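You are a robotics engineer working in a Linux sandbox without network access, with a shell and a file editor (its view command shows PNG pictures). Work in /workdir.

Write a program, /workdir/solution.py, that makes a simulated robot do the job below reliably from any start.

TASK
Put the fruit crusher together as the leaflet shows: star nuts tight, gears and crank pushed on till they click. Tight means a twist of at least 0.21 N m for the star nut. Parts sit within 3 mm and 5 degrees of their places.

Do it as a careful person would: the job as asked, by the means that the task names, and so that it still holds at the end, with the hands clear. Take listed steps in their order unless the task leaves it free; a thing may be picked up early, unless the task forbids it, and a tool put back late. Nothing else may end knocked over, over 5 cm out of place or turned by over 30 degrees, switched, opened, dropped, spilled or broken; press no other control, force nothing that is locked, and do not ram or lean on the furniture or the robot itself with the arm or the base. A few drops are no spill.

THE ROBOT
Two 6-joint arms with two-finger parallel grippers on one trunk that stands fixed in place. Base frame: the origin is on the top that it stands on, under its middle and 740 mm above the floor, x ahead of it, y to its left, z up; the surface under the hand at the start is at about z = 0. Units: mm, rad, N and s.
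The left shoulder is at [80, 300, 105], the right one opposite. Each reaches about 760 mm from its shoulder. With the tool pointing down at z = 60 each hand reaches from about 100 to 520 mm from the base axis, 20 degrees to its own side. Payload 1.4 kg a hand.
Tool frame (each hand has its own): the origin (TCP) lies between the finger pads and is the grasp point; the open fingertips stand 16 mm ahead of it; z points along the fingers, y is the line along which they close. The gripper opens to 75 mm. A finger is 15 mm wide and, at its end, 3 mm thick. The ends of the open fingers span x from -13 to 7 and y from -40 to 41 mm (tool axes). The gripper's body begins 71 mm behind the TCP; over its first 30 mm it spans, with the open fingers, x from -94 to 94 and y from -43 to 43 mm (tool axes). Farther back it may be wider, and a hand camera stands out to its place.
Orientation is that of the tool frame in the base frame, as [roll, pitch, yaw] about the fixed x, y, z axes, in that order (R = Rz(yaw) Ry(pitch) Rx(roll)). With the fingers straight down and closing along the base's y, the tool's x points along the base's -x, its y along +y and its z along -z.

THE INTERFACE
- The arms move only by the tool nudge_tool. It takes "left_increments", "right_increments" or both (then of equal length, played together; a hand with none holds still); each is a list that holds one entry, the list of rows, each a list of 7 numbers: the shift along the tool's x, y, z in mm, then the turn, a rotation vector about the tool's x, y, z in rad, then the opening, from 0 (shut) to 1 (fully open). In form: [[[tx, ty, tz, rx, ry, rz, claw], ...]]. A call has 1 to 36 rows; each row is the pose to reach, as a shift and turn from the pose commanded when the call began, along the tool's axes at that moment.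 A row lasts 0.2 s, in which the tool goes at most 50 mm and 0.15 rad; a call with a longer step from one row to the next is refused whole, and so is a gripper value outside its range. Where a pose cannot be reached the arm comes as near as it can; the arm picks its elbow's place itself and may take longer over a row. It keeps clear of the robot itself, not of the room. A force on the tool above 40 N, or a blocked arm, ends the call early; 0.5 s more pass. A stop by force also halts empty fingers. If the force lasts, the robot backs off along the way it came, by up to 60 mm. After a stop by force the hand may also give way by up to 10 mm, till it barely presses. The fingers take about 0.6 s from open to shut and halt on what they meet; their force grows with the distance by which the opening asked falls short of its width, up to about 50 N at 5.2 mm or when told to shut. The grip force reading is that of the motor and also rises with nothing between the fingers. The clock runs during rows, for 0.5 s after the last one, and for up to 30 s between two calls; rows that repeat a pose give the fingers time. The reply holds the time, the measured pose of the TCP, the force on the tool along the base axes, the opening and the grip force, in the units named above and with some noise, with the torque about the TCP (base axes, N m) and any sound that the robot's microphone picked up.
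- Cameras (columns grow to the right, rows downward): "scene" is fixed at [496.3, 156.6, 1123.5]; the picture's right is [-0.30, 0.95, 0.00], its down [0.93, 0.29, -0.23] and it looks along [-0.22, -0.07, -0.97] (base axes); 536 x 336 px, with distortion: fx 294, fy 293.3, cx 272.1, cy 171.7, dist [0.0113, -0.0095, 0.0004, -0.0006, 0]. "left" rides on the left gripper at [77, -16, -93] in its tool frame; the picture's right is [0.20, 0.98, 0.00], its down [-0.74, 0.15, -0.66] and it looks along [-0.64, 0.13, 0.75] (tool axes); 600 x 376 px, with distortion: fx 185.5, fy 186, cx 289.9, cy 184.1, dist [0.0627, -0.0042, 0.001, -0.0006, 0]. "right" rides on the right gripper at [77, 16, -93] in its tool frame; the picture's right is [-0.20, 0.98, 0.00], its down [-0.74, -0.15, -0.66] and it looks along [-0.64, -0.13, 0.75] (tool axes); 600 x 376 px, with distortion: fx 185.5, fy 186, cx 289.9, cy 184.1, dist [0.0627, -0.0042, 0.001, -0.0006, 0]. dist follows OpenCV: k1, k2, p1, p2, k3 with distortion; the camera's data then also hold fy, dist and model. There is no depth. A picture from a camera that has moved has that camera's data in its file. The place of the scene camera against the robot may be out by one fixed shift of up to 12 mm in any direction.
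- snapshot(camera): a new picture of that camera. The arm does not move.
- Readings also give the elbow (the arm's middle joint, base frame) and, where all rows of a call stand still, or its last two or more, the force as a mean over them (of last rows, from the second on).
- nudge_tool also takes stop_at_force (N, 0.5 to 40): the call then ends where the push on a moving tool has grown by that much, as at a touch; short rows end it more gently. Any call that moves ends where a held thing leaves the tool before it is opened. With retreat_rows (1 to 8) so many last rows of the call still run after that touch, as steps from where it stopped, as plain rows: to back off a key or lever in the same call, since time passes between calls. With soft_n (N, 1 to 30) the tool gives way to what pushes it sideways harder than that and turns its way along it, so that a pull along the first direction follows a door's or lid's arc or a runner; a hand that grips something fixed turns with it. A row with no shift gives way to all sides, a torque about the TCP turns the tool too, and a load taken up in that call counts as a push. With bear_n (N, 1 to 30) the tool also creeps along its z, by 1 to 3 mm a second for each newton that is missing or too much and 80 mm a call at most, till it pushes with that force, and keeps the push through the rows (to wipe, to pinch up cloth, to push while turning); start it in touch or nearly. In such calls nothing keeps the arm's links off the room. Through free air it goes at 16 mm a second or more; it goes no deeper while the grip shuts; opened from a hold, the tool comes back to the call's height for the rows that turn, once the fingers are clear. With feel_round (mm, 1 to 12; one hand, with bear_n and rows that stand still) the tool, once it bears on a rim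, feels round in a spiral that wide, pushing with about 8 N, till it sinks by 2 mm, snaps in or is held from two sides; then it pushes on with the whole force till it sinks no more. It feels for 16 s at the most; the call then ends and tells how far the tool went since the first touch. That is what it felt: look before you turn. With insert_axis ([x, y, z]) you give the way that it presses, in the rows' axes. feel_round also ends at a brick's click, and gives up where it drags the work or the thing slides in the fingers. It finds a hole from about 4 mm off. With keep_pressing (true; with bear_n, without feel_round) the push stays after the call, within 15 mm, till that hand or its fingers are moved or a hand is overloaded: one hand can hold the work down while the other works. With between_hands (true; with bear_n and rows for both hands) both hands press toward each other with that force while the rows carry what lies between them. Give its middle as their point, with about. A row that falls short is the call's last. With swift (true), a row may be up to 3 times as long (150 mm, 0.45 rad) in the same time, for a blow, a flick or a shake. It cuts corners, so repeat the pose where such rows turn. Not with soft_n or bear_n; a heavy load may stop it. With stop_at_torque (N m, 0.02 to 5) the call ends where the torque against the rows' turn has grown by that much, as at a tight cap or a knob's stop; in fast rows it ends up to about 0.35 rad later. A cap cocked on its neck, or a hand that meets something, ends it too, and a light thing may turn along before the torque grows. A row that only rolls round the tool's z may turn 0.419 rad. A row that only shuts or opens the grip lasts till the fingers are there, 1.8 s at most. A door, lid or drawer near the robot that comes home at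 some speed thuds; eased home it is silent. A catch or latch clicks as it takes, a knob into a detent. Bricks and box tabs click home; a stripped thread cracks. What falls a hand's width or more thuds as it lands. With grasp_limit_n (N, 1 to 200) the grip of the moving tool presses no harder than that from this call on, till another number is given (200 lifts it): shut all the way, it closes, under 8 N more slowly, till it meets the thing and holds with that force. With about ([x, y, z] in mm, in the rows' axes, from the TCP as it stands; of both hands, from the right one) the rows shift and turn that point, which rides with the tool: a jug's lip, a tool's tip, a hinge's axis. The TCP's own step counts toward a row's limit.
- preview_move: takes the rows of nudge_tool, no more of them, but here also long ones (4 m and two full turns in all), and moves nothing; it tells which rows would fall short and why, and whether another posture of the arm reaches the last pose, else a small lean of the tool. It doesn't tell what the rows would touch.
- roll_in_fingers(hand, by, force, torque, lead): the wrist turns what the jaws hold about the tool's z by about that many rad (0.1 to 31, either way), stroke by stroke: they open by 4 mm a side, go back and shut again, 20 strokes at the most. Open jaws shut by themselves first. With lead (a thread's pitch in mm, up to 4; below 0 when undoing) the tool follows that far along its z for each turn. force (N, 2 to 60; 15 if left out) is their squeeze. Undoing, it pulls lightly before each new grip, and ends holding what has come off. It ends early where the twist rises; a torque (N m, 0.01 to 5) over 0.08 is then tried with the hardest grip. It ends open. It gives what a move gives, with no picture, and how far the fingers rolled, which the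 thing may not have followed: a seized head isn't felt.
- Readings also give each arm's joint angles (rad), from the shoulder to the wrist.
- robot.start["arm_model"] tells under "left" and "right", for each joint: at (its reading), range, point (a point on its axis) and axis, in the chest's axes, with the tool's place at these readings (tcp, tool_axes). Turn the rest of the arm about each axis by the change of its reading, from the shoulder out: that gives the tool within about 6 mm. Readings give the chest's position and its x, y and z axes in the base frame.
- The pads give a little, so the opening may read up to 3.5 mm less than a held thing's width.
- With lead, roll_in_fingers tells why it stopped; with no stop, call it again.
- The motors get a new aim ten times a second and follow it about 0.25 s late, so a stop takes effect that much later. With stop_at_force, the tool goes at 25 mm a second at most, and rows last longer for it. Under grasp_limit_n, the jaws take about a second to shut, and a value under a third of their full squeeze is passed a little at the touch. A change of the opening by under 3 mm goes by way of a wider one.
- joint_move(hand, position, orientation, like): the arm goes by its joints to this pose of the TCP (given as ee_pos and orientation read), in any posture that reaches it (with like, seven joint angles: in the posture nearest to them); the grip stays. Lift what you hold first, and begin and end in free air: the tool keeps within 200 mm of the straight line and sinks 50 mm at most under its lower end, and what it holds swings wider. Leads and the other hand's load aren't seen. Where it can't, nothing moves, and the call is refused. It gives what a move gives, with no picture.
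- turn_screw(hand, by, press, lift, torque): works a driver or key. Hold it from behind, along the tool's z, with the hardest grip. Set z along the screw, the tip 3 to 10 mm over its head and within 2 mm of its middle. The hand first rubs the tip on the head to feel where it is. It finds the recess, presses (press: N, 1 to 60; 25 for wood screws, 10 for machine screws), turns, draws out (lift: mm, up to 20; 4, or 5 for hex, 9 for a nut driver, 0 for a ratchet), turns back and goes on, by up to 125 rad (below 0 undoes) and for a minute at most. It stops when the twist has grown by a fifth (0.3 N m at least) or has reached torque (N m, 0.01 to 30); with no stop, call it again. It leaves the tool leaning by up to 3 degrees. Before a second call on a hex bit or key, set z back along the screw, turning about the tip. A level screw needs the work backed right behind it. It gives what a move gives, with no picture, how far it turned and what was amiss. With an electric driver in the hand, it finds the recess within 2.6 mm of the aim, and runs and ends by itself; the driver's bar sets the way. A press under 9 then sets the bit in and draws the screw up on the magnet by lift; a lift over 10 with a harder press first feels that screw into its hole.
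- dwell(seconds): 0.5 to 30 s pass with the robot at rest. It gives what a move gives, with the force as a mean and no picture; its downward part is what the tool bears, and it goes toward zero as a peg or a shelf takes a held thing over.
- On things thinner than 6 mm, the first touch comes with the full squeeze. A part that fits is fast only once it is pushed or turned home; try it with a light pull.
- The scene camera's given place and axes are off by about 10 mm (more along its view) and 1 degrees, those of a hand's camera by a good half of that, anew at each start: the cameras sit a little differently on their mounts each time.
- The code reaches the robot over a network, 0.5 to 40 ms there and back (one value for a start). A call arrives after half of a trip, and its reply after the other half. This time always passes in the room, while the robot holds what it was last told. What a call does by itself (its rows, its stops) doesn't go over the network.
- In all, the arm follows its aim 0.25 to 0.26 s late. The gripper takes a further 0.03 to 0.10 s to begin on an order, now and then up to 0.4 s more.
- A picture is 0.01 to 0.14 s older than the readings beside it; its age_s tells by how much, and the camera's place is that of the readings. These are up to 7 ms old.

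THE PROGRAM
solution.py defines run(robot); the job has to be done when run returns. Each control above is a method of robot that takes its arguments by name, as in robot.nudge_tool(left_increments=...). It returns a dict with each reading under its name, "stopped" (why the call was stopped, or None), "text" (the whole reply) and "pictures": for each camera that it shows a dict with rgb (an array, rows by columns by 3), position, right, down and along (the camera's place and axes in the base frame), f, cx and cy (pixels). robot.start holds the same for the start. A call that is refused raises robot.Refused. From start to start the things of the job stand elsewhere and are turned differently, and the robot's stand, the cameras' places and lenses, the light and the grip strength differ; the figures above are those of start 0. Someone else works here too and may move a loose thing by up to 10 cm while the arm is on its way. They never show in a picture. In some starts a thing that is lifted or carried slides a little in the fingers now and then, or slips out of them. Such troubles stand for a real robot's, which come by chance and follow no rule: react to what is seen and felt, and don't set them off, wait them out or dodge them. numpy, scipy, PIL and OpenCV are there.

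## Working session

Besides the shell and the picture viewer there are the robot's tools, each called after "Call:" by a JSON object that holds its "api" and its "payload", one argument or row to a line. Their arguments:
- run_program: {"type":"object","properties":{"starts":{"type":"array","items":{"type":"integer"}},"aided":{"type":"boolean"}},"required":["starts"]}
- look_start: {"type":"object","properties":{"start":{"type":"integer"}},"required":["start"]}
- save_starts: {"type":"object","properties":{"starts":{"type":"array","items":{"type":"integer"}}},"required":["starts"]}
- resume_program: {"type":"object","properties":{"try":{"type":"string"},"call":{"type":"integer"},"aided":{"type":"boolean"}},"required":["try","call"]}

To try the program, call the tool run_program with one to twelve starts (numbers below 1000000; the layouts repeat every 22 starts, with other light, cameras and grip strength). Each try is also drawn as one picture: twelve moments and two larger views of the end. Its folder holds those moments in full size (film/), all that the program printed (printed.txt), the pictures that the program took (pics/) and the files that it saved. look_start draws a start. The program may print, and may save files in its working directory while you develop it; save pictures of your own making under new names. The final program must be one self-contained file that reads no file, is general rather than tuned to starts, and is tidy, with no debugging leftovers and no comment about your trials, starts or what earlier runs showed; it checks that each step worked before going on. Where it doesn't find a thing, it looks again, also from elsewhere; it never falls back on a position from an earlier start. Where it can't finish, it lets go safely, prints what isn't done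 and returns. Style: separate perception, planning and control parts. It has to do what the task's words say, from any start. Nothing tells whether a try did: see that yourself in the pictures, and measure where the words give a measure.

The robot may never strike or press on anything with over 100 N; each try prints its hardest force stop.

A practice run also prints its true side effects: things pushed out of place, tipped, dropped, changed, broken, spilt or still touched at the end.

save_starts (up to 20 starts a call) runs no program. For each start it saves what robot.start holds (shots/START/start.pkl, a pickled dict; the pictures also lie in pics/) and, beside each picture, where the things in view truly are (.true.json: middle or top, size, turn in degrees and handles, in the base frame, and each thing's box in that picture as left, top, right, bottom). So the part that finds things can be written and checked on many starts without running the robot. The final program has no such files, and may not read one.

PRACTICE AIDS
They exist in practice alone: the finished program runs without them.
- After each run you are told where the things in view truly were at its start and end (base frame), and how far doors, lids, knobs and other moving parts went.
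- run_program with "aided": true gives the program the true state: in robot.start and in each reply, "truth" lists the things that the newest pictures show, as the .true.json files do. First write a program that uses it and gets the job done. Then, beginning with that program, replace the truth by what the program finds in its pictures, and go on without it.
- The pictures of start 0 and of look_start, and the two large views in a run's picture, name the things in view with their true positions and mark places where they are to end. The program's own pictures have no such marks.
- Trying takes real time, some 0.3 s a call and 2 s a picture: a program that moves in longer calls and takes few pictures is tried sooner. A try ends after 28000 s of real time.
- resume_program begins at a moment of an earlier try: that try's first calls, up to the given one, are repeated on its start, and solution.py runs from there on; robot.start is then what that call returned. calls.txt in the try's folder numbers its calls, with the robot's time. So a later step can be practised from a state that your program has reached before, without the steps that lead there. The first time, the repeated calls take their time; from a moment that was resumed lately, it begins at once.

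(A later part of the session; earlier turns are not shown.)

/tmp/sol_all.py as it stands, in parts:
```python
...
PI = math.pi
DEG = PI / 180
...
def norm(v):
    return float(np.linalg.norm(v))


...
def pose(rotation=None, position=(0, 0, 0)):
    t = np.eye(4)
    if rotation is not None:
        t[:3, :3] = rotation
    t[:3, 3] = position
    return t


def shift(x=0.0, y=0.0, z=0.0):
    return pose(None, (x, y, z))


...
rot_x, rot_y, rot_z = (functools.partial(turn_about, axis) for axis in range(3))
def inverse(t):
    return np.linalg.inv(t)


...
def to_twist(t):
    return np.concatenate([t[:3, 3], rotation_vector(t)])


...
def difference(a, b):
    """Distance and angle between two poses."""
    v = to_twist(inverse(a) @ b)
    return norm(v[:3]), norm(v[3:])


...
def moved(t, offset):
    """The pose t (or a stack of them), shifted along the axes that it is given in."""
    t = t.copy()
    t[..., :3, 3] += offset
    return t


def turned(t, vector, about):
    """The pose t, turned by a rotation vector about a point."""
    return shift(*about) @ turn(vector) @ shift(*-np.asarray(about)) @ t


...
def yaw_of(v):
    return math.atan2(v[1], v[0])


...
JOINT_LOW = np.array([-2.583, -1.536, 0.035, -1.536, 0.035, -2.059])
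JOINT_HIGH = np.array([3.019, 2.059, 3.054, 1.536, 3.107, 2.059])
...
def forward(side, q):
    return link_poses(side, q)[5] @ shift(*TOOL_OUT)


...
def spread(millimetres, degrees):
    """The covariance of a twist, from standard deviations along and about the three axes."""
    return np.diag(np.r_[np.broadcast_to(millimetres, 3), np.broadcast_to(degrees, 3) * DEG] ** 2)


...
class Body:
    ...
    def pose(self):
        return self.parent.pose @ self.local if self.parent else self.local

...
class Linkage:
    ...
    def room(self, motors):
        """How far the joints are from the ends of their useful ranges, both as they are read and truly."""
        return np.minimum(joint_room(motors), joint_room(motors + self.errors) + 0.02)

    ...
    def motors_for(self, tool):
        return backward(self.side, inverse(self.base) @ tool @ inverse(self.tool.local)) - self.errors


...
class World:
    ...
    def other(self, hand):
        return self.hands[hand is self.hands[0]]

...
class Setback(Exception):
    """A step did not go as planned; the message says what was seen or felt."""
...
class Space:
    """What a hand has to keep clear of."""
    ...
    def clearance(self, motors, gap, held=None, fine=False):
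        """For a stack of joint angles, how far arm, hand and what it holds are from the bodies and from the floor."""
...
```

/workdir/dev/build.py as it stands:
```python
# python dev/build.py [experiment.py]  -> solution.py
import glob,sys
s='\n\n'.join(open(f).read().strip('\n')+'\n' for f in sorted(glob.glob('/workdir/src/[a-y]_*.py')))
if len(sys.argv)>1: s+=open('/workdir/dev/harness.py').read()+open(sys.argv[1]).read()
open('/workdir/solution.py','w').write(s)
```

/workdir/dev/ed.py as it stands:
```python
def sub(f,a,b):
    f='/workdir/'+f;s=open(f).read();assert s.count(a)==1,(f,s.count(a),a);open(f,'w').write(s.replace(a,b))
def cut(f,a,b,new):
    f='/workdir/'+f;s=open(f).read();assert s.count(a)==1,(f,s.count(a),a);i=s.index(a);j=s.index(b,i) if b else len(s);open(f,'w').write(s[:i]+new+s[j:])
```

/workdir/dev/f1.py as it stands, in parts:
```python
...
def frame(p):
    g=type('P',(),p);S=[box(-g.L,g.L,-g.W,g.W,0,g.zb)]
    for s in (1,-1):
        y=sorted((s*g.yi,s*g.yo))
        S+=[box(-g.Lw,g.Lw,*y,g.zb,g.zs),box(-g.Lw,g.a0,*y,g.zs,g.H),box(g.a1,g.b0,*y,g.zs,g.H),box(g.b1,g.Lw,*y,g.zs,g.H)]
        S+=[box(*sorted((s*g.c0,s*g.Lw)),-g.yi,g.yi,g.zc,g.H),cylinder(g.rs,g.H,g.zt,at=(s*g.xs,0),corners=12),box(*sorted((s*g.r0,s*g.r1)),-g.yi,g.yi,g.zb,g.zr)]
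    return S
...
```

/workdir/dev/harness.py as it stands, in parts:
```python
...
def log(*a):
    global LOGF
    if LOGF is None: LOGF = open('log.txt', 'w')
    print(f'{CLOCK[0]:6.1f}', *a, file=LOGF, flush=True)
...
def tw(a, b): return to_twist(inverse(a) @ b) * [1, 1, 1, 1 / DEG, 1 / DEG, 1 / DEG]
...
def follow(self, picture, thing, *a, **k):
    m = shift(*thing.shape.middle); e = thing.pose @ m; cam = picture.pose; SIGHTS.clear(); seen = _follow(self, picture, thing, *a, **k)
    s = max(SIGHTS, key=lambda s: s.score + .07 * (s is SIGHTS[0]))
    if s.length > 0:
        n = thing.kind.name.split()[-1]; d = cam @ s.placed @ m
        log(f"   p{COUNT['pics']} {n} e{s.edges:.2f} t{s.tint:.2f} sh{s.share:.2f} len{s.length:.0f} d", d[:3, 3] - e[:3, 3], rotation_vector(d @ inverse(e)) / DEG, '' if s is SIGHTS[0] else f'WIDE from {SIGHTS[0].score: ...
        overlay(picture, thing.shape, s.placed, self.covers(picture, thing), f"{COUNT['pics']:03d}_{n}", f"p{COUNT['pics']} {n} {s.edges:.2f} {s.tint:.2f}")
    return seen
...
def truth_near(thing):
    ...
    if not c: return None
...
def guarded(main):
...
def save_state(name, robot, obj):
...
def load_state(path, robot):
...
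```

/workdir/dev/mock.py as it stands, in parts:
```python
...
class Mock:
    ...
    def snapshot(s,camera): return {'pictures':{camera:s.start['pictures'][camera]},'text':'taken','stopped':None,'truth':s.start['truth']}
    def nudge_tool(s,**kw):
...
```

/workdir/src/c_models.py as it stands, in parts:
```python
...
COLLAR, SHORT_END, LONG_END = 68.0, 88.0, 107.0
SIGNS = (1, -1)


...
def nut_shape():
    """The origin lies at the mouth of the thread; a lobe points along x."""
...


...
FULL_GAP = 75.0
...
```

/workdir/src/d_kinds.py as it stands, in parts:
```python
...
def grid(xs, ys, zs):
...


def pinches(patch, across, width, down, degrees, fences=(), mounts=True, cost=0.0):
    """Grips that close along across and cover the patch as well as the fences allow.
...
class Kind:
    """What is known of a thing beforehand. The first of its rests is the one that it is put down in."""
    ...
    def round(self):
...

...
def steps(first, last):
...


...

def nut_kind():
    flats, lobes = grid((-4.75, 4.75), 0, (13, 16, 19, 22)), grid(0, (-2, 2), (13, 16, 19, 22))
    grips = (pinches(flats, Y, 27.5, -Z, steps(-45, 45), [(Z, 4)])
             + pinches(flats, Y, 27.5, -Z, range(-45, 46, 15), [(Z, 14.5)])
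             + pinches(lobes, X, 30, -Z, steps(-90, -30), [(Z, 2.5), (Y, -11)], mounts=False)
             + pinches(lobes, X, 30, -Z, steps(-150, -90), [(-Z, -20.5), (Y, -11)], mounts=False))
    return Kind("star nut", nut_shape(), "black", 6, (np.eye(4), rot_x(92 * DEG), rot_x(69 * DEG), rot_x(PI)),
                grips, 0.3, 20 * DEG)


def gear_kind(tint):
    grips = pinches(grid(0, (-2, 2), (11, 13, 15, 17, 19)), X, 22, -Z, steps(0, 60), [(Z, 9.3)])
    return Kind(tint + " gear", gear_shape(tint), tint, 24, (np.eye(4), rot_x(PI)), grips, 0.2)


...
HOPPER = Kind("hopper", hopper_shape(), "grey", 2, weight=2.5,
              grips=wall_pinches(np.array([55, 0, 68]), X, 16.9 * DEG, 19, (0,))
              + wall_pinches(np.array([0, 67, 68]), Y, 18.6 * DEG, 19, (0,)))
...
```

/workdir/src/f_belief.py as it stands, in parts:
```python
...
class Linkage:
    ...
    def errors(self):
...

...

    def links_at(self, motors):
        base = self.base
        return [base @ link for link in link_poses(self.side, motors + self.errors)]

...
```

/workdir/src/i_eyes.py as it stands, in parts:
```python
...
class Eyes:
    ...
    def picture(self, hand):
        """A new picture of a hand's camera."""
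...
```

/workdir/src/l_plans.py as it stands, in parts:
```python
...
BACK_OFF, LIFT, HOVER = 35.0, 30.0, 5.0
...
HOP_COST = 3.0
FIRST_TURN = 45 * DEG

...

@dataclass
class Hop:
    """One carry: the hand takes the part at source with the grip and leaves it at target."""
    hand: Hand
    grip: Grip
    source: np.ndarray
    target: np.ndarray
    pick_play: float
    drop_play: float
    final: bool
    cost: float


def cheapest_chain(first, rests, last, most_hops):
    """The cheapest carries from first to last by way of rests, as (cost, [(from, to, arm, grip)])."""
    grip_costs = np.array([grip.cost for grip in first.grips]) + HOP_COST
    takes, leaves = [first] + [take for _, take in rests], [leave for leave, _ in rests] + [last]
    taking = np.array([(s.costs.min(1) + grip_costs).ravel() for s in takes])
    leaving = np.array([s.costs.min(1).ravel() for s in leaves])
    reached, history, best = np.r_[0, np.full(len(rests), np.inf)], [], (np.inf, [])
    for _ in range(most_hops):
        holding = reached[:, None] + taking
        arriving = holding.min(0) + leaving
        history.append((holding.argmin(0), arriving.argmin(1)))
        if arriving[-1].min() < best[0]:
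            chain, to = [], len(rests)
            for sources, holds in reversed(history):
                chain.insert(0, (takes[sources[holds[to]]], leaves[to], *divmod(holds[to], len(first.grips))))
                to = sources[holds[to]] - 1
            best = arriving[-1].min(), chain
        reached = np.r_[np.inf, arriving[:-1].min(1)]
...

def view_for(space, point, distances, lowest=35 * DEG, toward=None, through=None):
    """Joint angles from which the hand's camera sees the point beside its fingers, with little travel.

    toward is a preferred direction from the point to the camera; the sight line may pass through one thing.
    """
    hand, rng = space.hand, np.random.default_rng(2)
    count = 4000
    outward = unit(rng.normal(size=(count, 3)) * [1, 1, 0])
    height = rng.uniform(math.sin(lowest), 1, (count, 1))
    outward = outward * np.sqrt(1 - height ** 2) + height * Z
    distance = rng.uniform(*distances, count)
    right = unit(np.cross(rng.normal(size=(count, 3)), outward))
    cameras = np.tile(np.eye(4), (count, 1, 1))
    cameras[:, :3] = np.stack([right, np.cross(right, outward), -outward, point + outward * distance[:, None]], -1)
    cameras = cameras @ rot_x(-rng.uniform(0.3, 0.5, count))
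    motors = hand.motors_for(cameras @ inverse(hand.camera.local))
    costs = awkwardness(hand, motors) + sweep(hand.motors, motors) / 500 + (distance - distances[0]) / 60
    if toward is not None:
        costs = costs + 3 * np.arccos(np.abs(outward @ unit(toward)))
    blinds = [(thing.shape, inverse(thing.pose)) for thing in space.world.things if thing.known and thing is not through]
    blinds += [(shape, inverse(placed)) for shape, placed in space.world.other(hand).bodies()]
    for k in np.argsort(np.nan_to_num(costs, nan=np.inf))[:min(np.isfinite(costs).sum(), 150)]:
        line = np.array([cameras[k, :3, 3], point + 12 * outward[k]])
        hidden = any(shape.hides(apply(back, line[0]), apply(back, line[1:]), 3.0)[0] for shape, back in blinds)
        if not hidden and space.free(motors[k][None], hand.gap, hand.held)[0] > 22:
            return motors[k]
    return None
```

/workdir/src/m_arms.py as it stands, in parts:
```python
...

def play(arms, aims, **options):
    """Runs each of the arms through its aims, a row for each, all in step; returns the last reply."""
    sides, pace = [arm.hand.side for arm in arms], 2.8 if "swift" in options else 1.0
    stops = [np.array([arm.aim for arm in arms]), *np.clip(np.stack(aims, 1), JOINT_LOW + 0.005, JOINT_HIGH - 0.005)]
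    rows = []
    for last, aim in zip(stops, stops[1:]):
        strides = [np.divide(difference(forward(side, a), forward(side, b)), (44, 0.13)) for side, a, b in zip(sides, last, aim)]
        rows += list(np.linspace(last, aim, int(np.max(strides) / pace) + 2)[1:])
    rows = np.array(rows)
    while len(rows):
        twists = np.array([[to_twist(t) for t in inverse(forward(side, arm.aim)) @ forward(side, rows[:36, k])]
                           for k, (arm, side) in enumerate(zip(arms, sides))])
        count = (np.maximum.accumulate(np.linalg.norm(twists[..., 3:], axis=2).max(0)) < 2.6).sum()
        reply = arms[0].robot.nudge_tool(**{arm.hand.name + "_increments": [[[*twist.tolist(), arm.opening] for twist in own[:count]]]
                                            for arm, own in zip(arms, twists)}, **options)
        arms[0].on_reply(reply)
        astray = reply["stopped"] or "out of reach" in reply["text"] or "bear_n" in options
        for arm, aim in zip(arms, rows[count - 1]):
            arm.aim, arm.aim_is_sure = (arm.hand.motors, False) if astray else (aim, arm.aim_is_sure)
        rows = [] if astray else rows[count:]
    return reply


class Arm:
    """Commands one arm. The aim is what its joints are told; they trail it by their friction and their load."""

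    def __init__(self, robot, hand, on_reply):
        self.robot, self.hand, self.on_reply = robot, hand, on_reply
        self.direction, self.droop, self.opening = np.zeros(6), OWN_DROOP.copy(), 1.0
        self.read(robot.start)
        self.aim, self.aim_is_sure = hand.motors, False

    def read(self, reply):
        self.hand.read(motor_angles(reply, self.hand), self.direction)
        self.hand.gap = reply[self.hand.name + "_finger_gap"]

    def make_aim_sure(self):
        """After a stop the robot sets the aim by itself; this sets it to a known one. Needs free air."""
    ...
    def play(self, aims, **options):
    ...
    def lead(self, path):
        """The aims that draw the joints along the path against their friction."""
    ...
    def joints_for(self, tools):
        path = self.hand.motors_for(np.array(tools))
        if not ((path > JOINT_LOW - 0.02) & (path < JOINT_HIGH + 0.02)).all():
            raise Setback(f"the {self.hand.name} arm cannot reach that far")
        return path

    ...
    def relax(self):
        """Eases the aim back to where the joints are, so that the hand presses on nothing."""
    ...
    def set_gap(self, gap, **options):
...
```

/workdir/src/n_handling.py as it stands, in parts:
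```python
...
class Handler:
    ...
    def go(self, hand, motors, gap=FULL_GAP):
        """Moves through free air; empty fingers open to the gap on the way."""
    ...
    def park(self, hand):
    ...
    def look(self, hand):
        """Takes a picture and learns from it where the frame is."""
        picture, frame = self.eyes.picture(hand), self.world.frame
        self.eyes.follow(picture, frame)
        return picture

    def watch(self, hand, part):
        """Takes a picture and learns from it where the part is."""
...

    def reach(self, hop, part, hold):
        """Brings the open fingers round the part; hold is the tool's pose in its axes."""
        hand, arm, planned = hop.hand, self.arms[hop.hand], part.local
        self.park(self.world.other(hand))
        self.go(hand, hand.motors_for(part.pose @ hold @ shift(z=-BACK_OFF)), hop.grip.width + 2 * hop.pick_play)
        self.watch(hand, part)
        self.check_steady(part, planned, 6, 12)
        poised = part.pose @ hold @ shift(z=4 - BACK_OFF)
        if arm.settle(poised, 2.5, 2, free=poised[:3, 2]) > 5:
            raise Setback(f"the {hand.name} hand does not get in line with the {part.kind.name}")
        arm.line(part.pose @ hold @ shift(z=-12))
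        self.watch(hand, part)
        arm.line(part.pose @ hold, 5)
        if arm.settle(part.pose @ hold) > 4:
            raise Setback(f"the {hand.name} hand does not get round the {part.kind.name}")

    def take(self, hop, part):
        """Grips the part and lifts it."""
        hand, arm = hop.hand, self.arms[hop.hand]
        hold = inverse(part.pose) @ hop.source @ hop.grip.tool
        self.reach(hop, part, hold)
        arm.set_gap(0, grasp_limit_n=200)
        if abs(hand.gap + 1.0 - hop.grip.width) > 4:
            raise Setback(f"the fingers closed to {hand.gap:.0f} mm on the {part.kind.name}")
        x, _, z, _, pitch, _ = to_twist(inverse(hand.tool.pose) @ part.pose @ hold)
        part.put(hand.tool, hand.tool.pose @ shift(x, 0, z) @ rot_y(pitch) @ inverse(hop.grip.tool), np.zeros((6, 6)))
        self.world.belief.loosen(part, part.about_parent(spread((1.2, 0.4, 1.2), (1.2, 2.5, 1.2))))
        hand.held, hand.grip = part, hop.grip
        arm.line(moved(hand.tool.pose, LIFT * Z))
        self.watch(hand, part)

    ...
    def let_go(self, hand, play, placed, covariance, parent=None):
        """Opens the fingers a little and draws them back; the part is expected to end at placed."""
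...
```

```bash
cd /workdir; grep -v ' frame e' runs/015_start8/log.txt | cut -c1-250
```

```text
   0.0 == star nut left lies [295. 401.  24.] grip [ 0.5  0.  -0.9] [-5.6  0.  21.2] final [190.2  12.8 139.5] [ 0.4 -0.2 -0.9] 5.0
 444.2    p1 nut e0.88 t0.57 sh1.00 len186 d [2.9 4.2 0.4] [-0.3  0.4  2.2]  
 446.2    settle 2.8 in 2
 447.3    p2 nut e0.90 t0.50 sh0.87 len187 d [0.4 1.4 0.2] [-0.   0.2  0.6]  
 450.6    settle 0.7 in 2
 453.3    p3 nut e0.89 t0.67 sh0.77 len174 d [-0.6  0.   0.8] [-0.3  0.9  0.1]  
 453.3  took gap 28.1 inhand [-0.6  0.3  1.5  0.2  1.   0.1] (array([  7., 392.,  42.]), -44.0, 1)
 453.3 == star nut left held [297.9 405.5  55. ] grip [ 0.5 -0.  -0.9] [-5.3 -0.2 19.6] final [190.3  12.4 137.9] [ 0.4 -0.3 -0.9] 5.7
 460.7    p4 nut e0.82 t0.41 sh0.77 len174 d [-0.5  0.4  0. ] [ 0.6  0.8 -0.2]  
 462.2    p5 nut e0.82 t0.34 sh0.78 len177 d [-0.5  0.4  0.4] [-0.3  0.   0.1]  
 462.2  look [-2.2  3.  13.4] [ 0.   0.2 -0.2] F [ 2.1 -2.6  2.1] gap 28.1 (array([-99.,   4., 132.]), -104.0, 2)
 465.2    settle 1.5 in 3
 465.2  align [-1.1  0.6  9.8] [ 0.3  0.3 -0.4] F [-0.9  3.  -1.9] gap 28.1 (array([-99.,   4., 132.]), -104.0, 2)
 465.2 witness [-1.1  0.6  9.8] [ 0.3  0.3 -0.4] F [-0.9  3.  -1.9] gap 28.1 (array([-98.,   2., 128.]), -104.0, 2) T [-0.03, 0.04, 0.01] [([290.0, 10.0, 70.0], 90.0)]
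 469.1    settle 2.7 in 4
 469.1 settled [-1.   2.4  9.9] [ 0.6  0.2 -0.2] F [-1.4  2.9 -2.2] gap 28.1 (array([-97.,   3., 128.]), -104.0, 4) T [-0.08, 0.03, 0.03] [([290.0, 10.0, 70.0], 90.0)]
 469.1 STATE a call 270
 470.5  push 6.700000000000003 3 1.5 [-0.9  1.5  8.9] [-0.3  0.  -0.2] F [-0.7  1.3  8.8] gap 28.1 (array([-97.,   3., 128.]), -104.0, 4)
 470.5 pushed [-0.9  1.5  8.9] [-0.3  0.  -0.2] F [-0.7  1.3  8.8] gap 28.1 (array([-97.,   3., 128.]), -104.0, 4) T [0.16, 0.19, -0.05] [([290.0, 10.0, 70.0], 90.0)]
 472.9 turned [-0.9 -1.2  7.9] [ -0.8  -0.2 -44.9] F [-1.7  2.4  2.9] gap 28.1 (array([-95.,   0., 127.]), -149.0, 0) T [-0.15, 0.09, 0.09] [([290.0, 11.0, 70.0], 90.0)]
 472.9 STATE b call 274
 473.9 pulled [-0.1 -1.5  8.9] [ -1.1  -0.4 -45.1] F [-1.7  0.7 -2.4] gap 28.1 (array([-95.,   0., 127.]), -149.0, 0) T [0.09, -0.05, 0.1] [([290.0, 11.0, 70.0], 90.0)]
 476.1 back [-0.3 -1.4  8.5] [ -0.9  -0.3 -45.3] F [-1.   2.1  1.1] gap 28.1 (array([-95.,   0., 127.]), -150.0, 0) T [-0.12, 0.08, 0.03] [([290.0, 11.0, 70.0], 90.0)]
 478.2 open [-0.5 -1.2  8.3] [ -0.9  -0.4 -45.3] F [ 0.  -3.6  2.6] gap 36.3 (array([-95.,   0., 127.]), -150.0, 0) T [0.06, 0.01, 0.07] [([290.0, 11.0, 70.0], 90.0)]
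 482.5 shut 29.2 7.2
 484.6 turned [-1.5  1.3  3.4] [  0.3  -0.3 -45.3] F [-2.   3.1 -0.2] gap 29.2 (array([-95.,   0., 127.]), 166.0, 0) T [-0.07, -0.03, 0.11] [([290.0, 11.0, 70.0], 90.0)]
 486.6 open [-1.6  1.9  2.7] [  0.4  -0.4 -45.3] F [ 1.2 -2.6  2.8] gap 36.3 (array([-95.,   0., 127.]), 166.0, 0) T [0.03, 0.01, 0.06] [([290.0, 11.0, 70.0], 90.0)]
 491.0 shut 29.2 7.0
 493.1 turned [-1.6  1.6  2.7] [  0.5   0.  -45.2] F [-2.5  2.3  0.4] gap 29.2 (array([-95.,   0., 127.]), 121.0, 0) T [-0.12, 0.01, 0.14] [([290.0, 11.0, 70.0], 90.0)]
 495.3 open [-1.6  1.3  3.1] [  0.5  -0.2 -45.2] F [ 1.4 -3.   2.1] gap 36.3 (array([-95.,   0., 127.]), 121.0, 0) T [0.01, -0.01, 0.08] [([290.0, 11.0, 70.0], 90.0)]
 499.9 shut 29.2 7.3
 502.1 turned [-1.5  1.3  4.3] [  0.8  -0.  -45. ] F [-2.3  2.1  0.3] gap 29.2 (array([-95.,   0., 126.]), 77.0, 0) T [-0.08, -0.04, 0.12] [([290.0, 11.0, 70.0], 90.0)]
 503.8 open [-1.6  1.2  4.5] [  0.9  -0.2 -45. ] F [ 1.1 -2.2  1.6] gap 36.3 (array([-95.,   0., 126.]), 77.0, 0) T [0.02, 0.03, 0.04] [([290.0, 11.0, 70.0], 90.0)]
 507.5 shut 28.9 11.1
 509.6 turned [-1.4  1.3  3. ] [  0.5   0.1 -45.5] F [-2.3  2.   0.2] gap 28.9 (array([-95.,   0., 126.]), 32.0, 0) T [-0.07, -0.05, 0.13] [([290.0, 11.0, 70.0], 90.0)]
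 511.8 open [-1.7  1.4  2.9] [  0.4  -0.1 -45.5] F [ 2.  -3.5  1.2] gap 35.9 (array([-95.,   0., 126.]), 32.0, 0) T [0.02, 0.0, 0.07] [([290.0, 11.0, 70.0], 90.0)]
 516.0 shut 29.2 7.2
 518.1 turned [-1.2 -0.1  3.9] [ -0.1  -0.3 -45.4] F [-2.8  2.3  0.6] gap 29.2 (array([-95.,   0., 126.]), -13.0, 0) T [-0.07, -0.08, 0.12] [([290.0, 11.0, 70.0], 90.0)]
 520.3 open [-1.2 -0.5  4.1] [ -0.2  -0.5 -45.7] F [ 0.6 -3.   2.2] gap 36.3 (array([-95.,   0., 126.]), -13.0, 0) T [0.03, 0.03, 0.03] [([290.0, 11.0, 70.0], 90.0)]
 523.8 shut 28.9 9.8
 525.9 turned [-1.6  1.6  3.9] [  0.3  -0.1 -44.8] F [-2.   1.3  0.3] gap 28.9 (array([-95.,   0., 126.]), -57.0, 0) T [-0.09, 0.05, 0.09] [([290.0, 11.0, 70.0], 90.0)]
 527.9 open [-1.6  1.5  4. ] [  0.3  -0.2 -45.1] F [ 1.4 -2.9  1.4] gap 35.9 (array([-95.,   0., 126.]), -58.0, 0) T [-0.01, 0.02, 0.03] [([290.0, 11.0, 70.0], 90.0)]
 531.6 shut 28.9 9.8
 533.8 turned [-1.3  0.6  3.5] [  0.1  -0.3 -45.4] F [-3.   3.   0.5] gap 28.9 (array([-95.,   0., 126.]), -103.0, 0) T [-0.11, -0.09, 0.1] [([290.0, 11.0, 70.0], 90.0)]
 535.9 open [-1.6  0.6  2.9] [  0.1  -0.4 -45.6] F [ 1.1 -3.6  3.1] gap 35.9 (array([-95.,   0., 126.]), -103.0, 0) T [0.04, -0.02, 0.09] [([290.0, 11.0, 70.0], 90.0)]
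 540.3 shut 29.2 7.4
 542.5 turned [-1.2  0.6  3.6] [  0.1   0.1 -45.6] F [-2.8  3.2  0.2] gap 29.2 (array([-95.,   0., 126.]), -147.0, 0) T [-0.09, -0.15, 0.12] [([290.0, 11.0, 70.0], 90.0)]
 542.5 STATE c call 334
```

```bash
cd /workdir/dev; export OMP_NUM_THREADS=1 OPENBLAS_NUM_THREADS=1
python - <<'E'
from ed import *
cut('src/d_kinds.py',"def nut_kind():","def gear_kind",'''def nut_kind():
    knob = grid(0, (-2, 2), (13, 16, 19, 22))
    grips = (pinches(knob, X, NUT_WIDTH, -Z, steps(-45, 45), [(Z, 4)])
             + pinches(knob, X, NUT_WIDTH, -Z, range(-45, 46, 15), [(Z, 14.5)])
             + pinches(knob, X, NUT_WIDTH, -Z, steps(-90, -30), [(Z, 2.5), (Y, -11)], mounts=False)
             + pinches(knob, X, NUT_WIDTH, -Z, steps(-150, -90), [(-Z, -20.5), (Y, -11)], mounts=False))
    return Kind("star nut", nut_shape(), "black", 6, (np.eye(4), rot_x(92 * DEG), rot_x(69 * DEG), rot_x(PI)),
                grips, 0.3, 20 * DEG)


''')
sub('src/c_models.py',"SIGNS = (1, -1)\n","NUT_WIDTH, NUT_TOP, PITCH = 29.6, 23.0, 1.0\nSIGNS = (1, -1)\n")
sub('src/l_plans.py',"def view_for(",'''@dataclass
class Stroke:
    """A hand's turn of a nut: from this pose of the tool in the seat's axes, clockwise by the angle."""
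    hand: Hand
    tool: np.ndarray
    angle: float
    worth: float


def best_stroke(world, seat):
    """The longest turn that a hand can give the nut all the way down its stud."""
    yaws, strokes = -np.arange(72) * 5 * DEG, []
    for hand, depth, lean in itertools.product(world.hands, (9, 12), range(0, 36, 5)):
        space, fits = Space(world, hand, ignore=[seat.part], other_arm=False), np.ones(len(yaws), bool)
        tools = rot_z(yaws) @ shift(z=NUT_TOP - depth / 2) @ rot_y(PI - lean * DEG) @ shift(1, 0, depth / 2 - 16)
        for out in (0, seat.travel):
            motors = hand.motors_for(world.frame.pose @ seat.local @ moved(tools, out * Z))
            fits &= hand.room(motors) > 0.04
            if fits.any():
                fits[fits] = space.clearance(motors[fits], NUT_WIDTH + 2 * STROKE_PLAY, fine=True)[0] > 2
        for first in np.flatnonzero(fits):
            angle = (np.argmin(np.r_[np.roll(fits, -first)[:25], False]) - 1) * 5 * DEG
            strokes.append(Stroke(hand, tools[first], angle, angle * (1 + depth / 30 - lean / 100)))
    best = max(strokes, key=lambda stroke: stroke.worth, default=None)
    if not best or best.angle < 10 * DEG:
        raise Setback("no room to turn the star nut")
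    return best


def view_for(''')
sub('src/l_plans.py',"FIRST_TURN = 45 * DEG","FIRST_TURN, STROKE_PLAY = 35 * DEG, 4.0")
# play: per-row openings
cut('src/m_arms.py','def play(arms','class Arm:','''def play(arms, aims, openings=None, **options):
    """Runs each of the arms through its aims, a row for each, all in step; returns the last reply.

    The first arm's fingers follow the openings, one for each aim.
    """
    sides, pace = [arm.hand.side for arm in arms], 2.8 if "swift" in options else 1.0
    stops = [np.array([arm.aim for arm in arms]), *np.clip(np.stack(aims, 1), JOINT_LOW + 0.005, JOINT_HIGH - 0.005)]
    rows, claws = [], []
    for last, aim, opening in zip(stops, stops[1:], openings or itertools.repeat(arms[0].opening)):
        strides = [np.divide(difference(forward(side, a), forward(side, b)), (44, 0.13)) for side, a, b in zip(sides, last, aim)]
        rows += list(np.linspace(last, aim, int(np.max(strides) / pace) + 2)[1:])
        claws += [[opening] + [arm.opening for arm in arms[1:]]] * (len(rows) - len(claws))
    rows, claws = np.array(rows), np.array(claws)
    while len(rows):
        twists = np.array([[to_twist(t) for t in inverse(forward(side, arm.aim)) @ forward(side, rows[:36, k])]
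                           for k, (arm, side) in enumerate(zip(arms, sides))])
        count = (np.maximum.accumulate(np.linalg.norm(twists[..., 3:], axis=2).max(0)) < 2.6).sum()
        reply = arms[0].robot.nudge_tool(**{arm.hand.name + "_increments": [np.c_[twists[k], claws[:36, k]][:count].tolist()]
                                            for k, arm in enumerate(arms)}, **options)
        arms[0].on_reply(reply)
        astray = reply["stopped"] or "out of reach" in reply["text"] or "bear_n" in options
        for arm, aim, claw in zip(arms, rows[count - 1], claws[count - 1]):
            arm.aim, arm.aim_is_sure = (arm.hand.motors, False) if astray else (aim, arm.aim_is_sure)
            arm.opening = float(claw)
        rows, claws = ([], []) if astray else (rows[count:], claws[count:])
    return reply


''')
sub('src/m_arms.py','''        self.hand.gap = reply[self.hand.name + "_finger_gap"]
''','''        self.hand.gap = reply[self.hand.name + "_finger_gap"]
        self.force, self.torque = (np.array(reply[self.hand.name + key]) for key in ("_wrist_force", "_ft_torque"))
''')
sub('src/n_handling.py','''    def reach(self, hop, part, hold):
        """Brings the open fingers round the part; hold is the tool's pose in its axes."""
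        hand, arm, planned = hop.hand, self.arms[hop.hand], part.local
        self.park(self.world.other(hand))
        self.go(hand, hand.motors_for(part.pose @ hold @ shift(z=-BACK_OFF)), hop.grip.width + 2 * hop.pick_play)''','''    def reach(self, hand, part, hold, gap):
        """Brings the fingers, open to the gap, round the part; hold is the tool's pose in its axes."""
        arm, planned = self.arms[hand], part.local
        self.park(self.world.other(hand))
        self.go(hand, hand.motors_for(part.pose @ hold @ shift(z=-BACK_OFF)), gap)''')
sub('src/n_handling.py',"self.reach(hop, part, hold)","self.reach(hand, part, hold, hop.grip.width + 2 * hop.pick_play)")
sub('src/n_handling.py','''        picture, frame = self.eyes.picture(hand), self.world.frame
        self.eyes.follow(picture, frame)
''','''        picture, frame = self.eyes.picture(hand), self.world.frame
        for thing in self.world.things:
            if thing is frame or thing.kind is HOPPER and thing.parent is frame:
                self.eyes.follow(picture, thing)
''')
open('/workdir/src/o_nuts.py','w').write('''class Tightening:
    """Runs a nut that has caught its thread down the stud, stroke by stroke, and tightens it.

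    The grip is light on the way down, so that the pads slip when the nut comes to its seat.
    """

    LIGHT_GRIP = 1.1

    def __init__(self, handler, seat):
        self.handler, self.seat, self.nut, self.frame = handler, seat, seat.part, handler.world.frame
        self.stroke = best_stroke(handler.world, seat)
        self.hand, self.arm = self.stroke.hand, handler.arms[self.stroke.hand]
        self.trim, self.out = np.zeros(3), seat.travel - 1

    def tool(self, angle):
        """The tool's pose when it has turned that far into the stroke."""
        return self.frame.pose @ self.seat.local @ shift(z=self.out) @ rot_z(-angle) @ self.stroke.tool

    def aims(self, angles):
        return self.arm.lead(self.arm.joints_for([moved(self.tool(angle), self.trim) for angle in angles]))

    @property
    def twist(self):
        """The torque with which the nut holds against the hand, with the joints' friction."""
        lever = (self.hand.tool.pose[:3, 3] - self.nut.middle) / 1000
        return (self.arm.torque + np.cross(lever, self.arm.force))[2]

    def strokes(self, count, squeeze):
        angles = np.linspace(0, self.stroke.angle, int(self.stroke.angle / 0.33) + 2)
        back, forth = self.aims(angles[-2::-1]), self.aims(angles[1:])
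        wide, narrow = (NUT_WIDTH + 2 * STROKE_PLAY) / FULL_GAP, (NUT_WIDTH - squeeze) / FULL_GAP
        aims = [self.arm.aim] + (back + back[-1:] * 2 + forth + forth[-1:] * 2) * count
        openings = ([wide] * (len(back) + 2) + [narrow] * (len(forth) + 2)) * count
        self.arm.play(aims[:-1], openings=openings, swift=True)
        self.out = max(self.out - count * PITCH * self.stroke.angle / (2 * PI), 0)
        self.trim += 0.6 * (self.tool(self.stroke.angle) - self.hand.tool.pose)[2, 3] * Z

    def run(self):
        self.handler.reach(self.hand, self.nut, inverse(self.nut.pose) @ self.tool(0), NUT_WIDTH + 2 * STROKE_PLAY)
''')
E
cat > x4.py <<'E'
def peek(Tg, label):
    H = Tg.handler; H.robot.snapshot(camera='scene'); t = truth_near(Tg.nut)
    log(label, 'out', round(Tg.out, 1), 'err', tw(Tg.tool(Tg.stroke.angle), Tg.hand.tool.pose), 'trim', Tg.trim[2].round(1), 'twist', Tg.twist.round(2), 'F', Tg.arm.force, 'gap', Tg.hand.gap, H.robot.last[Tg.hand.name + '_grip_force'], t, [(t['centre'][:2], t['yaw']) for t in TRUTH[0] if t['name'] == 'crusher frame'])
def main(robot):
    J, F = load_state('/workdir/runs/015_start8/state_b.pkl', robot); H = J.handler; W = J.world; COUNT['calls'] = 274
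    seat = J.seats[8]; nut = F.part; F.arm.relax(); seat.part = nut
    yaw = yaw_of((inverse(W.frame.pose) @ nut.pose)[:3, 0])
    H.let_go(F.hand, 4, W.frame.pose @ seat.local @ shift(z=seat.travel - .5) @ rot_z(yaw), spread((.2, .2, .5), (.2, .2, 5)), W.frame)
    Tg = Tightening(H, seat); log('stroke', Tg.hand.name, Tg.stroke.angle / DEG, Tg.stroke.tool[:3, 2], Tg.stroke.tool[:3, 3])
    Tg.run(); Tg.arm.set_gap(NUT_WIDTH + 8, grasp_limit_n=200)
    high = 0
    for k in range(45):
        Tg.strokes(2 if 2 < k and Tg.out > 2 else 1, 1.1); peek(Tg, f'k{k}')
        if k % 3 == 0: save_state(f'k{k}', robot, (J, Tg))
        high += Tg.twist > .2
        if high > 2: break
    save_state('end', robot, (J, Tg))
run = guarded(main)
E
python build.py x4.py; python mock.py 8; grep -v ' p[0-9]' /tmp/mock/log.txt | head -12 | cut -c1-200
```

```text
main:2474 > run:2261 > reach:2069 > settle:2463 > settle:1978 > straight:1946 > joints_for:1938 Setback the left arm cannot reach that far
clock 7 cpu 2 {'calls': 280, 'pics': 2}
   3.5 stroke left 95.0 [ 0. -0. -1.] [-0.  1. 27.]
   6.8 Traceback (most recent call last):
  File "/workdir/solution.py", line 2419, in run
    try: main(Spy(robot))
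         ~~~~^^^^^^^^^^^^
  File "/workdir/solution.py", line 2474, in main
    Tg.run(); Tg.arm.set_gap(NUT_WIDTH + 8, grasp_limit_n=200)
    ~~~~~~^^
  File "/workdir/solution.py", line 2261, in run
    self.handler.reach(self.hand, self.nut, inverse(self.nut.pose) @ self.tool(0), NUT_WIDTH + 2 * STROKE_PLAY)
    ~~~~~~~~~~~~~~~~~~^^^^^^^^^^^^^^^^^^^^^^^^^^^^^^^^^^^^^^^^^^^^^^^^^^^^^^^^^^^^^^^^^^^^^^^^^^^^^^^^^^^^^^^^^
  File "/workdir/solution.py", line 2069, in reach
```

```bash
cd /workdir/dev; export OMP_NUM_THREADS=1 OPENBLAS_NUM_THREADS=1
python - <<'E'
from ed import *
sub('src/f_belief.py','''    def links_at(''','''    def eased(self, tool):
        """The tool's pose, leaned about the TCP by as much as the wrist needs to reach it."""
        for _ in range(4):
            motors = self.motors_for(tool)
            excess = motors[3] + max(self.errors[3] - 0.02, 0) - JOINT_HIGH[3] + 0.03
            if excess > 0:
                tool = turned(tool, -1.3 * excess * self.links_at(motors)[3][:3, 1], tool[:3, 3])
        return tool

    def links_at(''')
sub('src/n_handling.py',"hand.motors_for(part.pose @ hold @ shift(z=-BACK_OFF)), gap)","hand.motors_for(hand.eased(part.pose @ hold @ shift(z=-BACK_OFF))), gap)")
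sub('src/n_handling.py',"poised = part.pose @ hold @ shift(z=4 - BACK_OFF)","poised = hand.eased(part.pose @ hold @ shift(z=4 - BACK_OFF))")
sub('src/m_arms.py',"        path = self.hand.motors_for(np.array(tools))","        path = self.hand.motors_for(np.array([self.hand.eased(tool) for tool in tools]))")
E
python build.py x4.py; python mock.py 8; grep -v ' p[0-9]' /tmp/mock/log.txt | head -12 | cut -c1-200
```

```text
clock 216 cpu 3 {'calls': 375, 'pics': 48}
   3.5 stroke left 95.0 [ 0. -0. -1.] [-0.  1. 27.]
   6.9    settle 0.5 in 1
   9.5    settle 0.2 in 0
  14.7 k0 out 8.4 err [-1.7  0.7 -0.4 -0.  -0.   0.3] trim -0.2 twist -0.04 F [ 0.5  0.  -0.1] gap 28.5 0.0 (array([  5., 391.,  12.]), -44.0, 0) [([290.0, 10.0], 90.0)]
  14.7 STATE k0 call 287
  18.4 k1 out 8.2 err [-0.  0. -0.  0. -0.  0.] trim -0.2 twist -0.04 F [ 0.5  0.  -0.1] gap 28.5 0.0 (array([  5., 391.,  12.]), -44.0, 0) [([290.0, 10.0], 90.0)]
  22.1 k2 out 7.9 err [-0. -0. -0.  0. -0. -0.] trim -0.3 twist -0.04 F [ 0.5  0.  -0.1] gap 28.5 0.0 (array([  5., 391.,  12.]), -44.0, 0) [([290.0, 10.0], 90.0)]
  29.0 k3 out 7.4 err [-0.  -0.  -0.3  0.  -0.  -0. ] trim -0.4 twist -0.04 F [ 0.5  0.  -0.1] gap 28.5 0.0 (array([  5., 391.,  12.]), -44.0, 0) [([290.0, 10.0], 90.0)]
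  29.0 STATE k3 call 293
  35.9 k4 out 6.9 err [-0.  -0.  -0.1  0.  -0.   0. ] trim -0.5 twist -0.04 F [ 0.5  0.  -0.1] gap 28.5 0.0 (array([  5., 391.,  12.]), -44.0, 0) [([290.0, 10.0], 90.0)]
  42.8 k5 out 6.3 err [-0. -0. -0.  0. -0. -0.] trim -0.5 twist -0.04 F [ 0.5  0.  -0.1] gap 28.5 0.0 (array([  5., 391.,  12.]), -44.0, 0) [([290.0, 10.0], 90.0)]
  49.7 k6 out 5.8 err [-0. -0. -0.  0. -0. -0.] trim -0.5 twist -0.04 F [ 0.5  0.  -0.1] gap 28.5 0.0 (array([  5., 391.,  12.]), -44.0, 0) [([290.0, 10.0], 90.0)]
```

```bash
cd /workdir; head -3 runs/015_start8/calls.txt; sed -n '272,278p' runs/015_start8/calls.txt; tail -2 runs/015_start8/calls.txt
```

```text
1 0.8 s joint_move
2 3.7 s nudge_tool
3 3.7 s snapshot
272 470.5 s snapshot
273 472.9 s nudge_tool
274 472.9 s snapshot
275 473.9 s nudge_tool
276 473.9 s snapshot
277 476.1 s nudge_tool
278 476.1 s snapshot
333 542.5 s nudge_tool
334 542.5 s snapshot
```

Call:
{"api": "resume_program", "payload": {
  "try": "015_start8",
  "call": 274,
  "aided": true
}}

```text
start 8: the program ran to its end; ended at 701 s after 106 calls; force stops 0; side effects: crusher nut0 is still touched; picture: runs/016_start8/film.png
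truly, at the start (base frame, mm): pulp dish middle [250.0, -140.0, 30.0], turned 90.0 degrees; bearing middle [511.0, -234.0, 17.0], turned -153.0 degrees; bearing middle [432.0, 34.0, 29.0], turned -42.0 degrees; bearing middle [525.0, -306.0, 17.0], turned -5.0 degrees; bearing middle [473.0, -315.0, 29.0], turned 145.0 degrees; long-shafted roller middle [214.0, 209.0, 32.0], turned 0.0 degrees; short-shafted roller middle [299.0, 200.0, 32.0], turned 0.0 degrees; hopper middle [265.0, -321.0, 46.0], turned 76.0 degrees; white gear middle [420.0, 245.0, 22.0], turned -125.0 degrees; black gear middle [492.0, 275.0, 22.0], turned -64.0 degrees; crank middle [405.0, 322.0, 38.0], turned -9.0 degrees; star nut middle [295.0, 401.0, 24.0], turned -44.0 degrees; star nut middle [205.0, 430.0, 24.0], turned -154.0 degrees; crusher board middle [330.0, 20.0, 13.0], turned 90.0 degrees; crusher frame middle [290.0, 10.0, 70.0], turned 90.0 degrees; pink straining cloth middle [399.0, 729.0, 13.0], its own corners [[316.0, 848.0, 1.0], [301.0, 629.0, 2.0], [470.0, 603.0, 2.0], [475.0, 837.0, 1.0]], 37% lying open
truly, at the end (base frame, mm): bearing middle [269.0, 67.0, 99.0], turned -90.0 degrees; bearing middle [312.0, -46.0, 99.0], turned -90.0 degrees; bearing middle [313.0, 67.0, 99.0], turned 90.0 degrees; long-shafted roller middle [312.0, 30.0, 95.0], turned 0.0 degrees; short-shafted roller middle [269.0, 21.0, 95.0], turned 0.0 degrees; hopper middle [291.0, 12.0, 151.0], turned 90.0 degrees; white gear middle [420.0, 245.0, 22.0], turned -125.0 degrees; black gear middle [492.0, 275.0, 22.0], turned -64.0 degrees; crank middle [405.0, 322.0, 38.0], turned -9.0 degrees; star nut middle [195.0, 11.0, 131.0], turned -157.0 degrees; star nut middle [205.0, 430.0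, 24.0], turned -155.0 degrees; crusher frame middle [290.0, 11.0, 70.0], turned 90.0 degrees; crusher board middle [330.0, 20.0, 13.0], turned 90.0 degrees; fruit crusher leaflet middle [-187.0, 20.0, 233.0], turned 90.0 degrees
clock 701 cpu 6 {'calls': 380, 'pics': 48}
```

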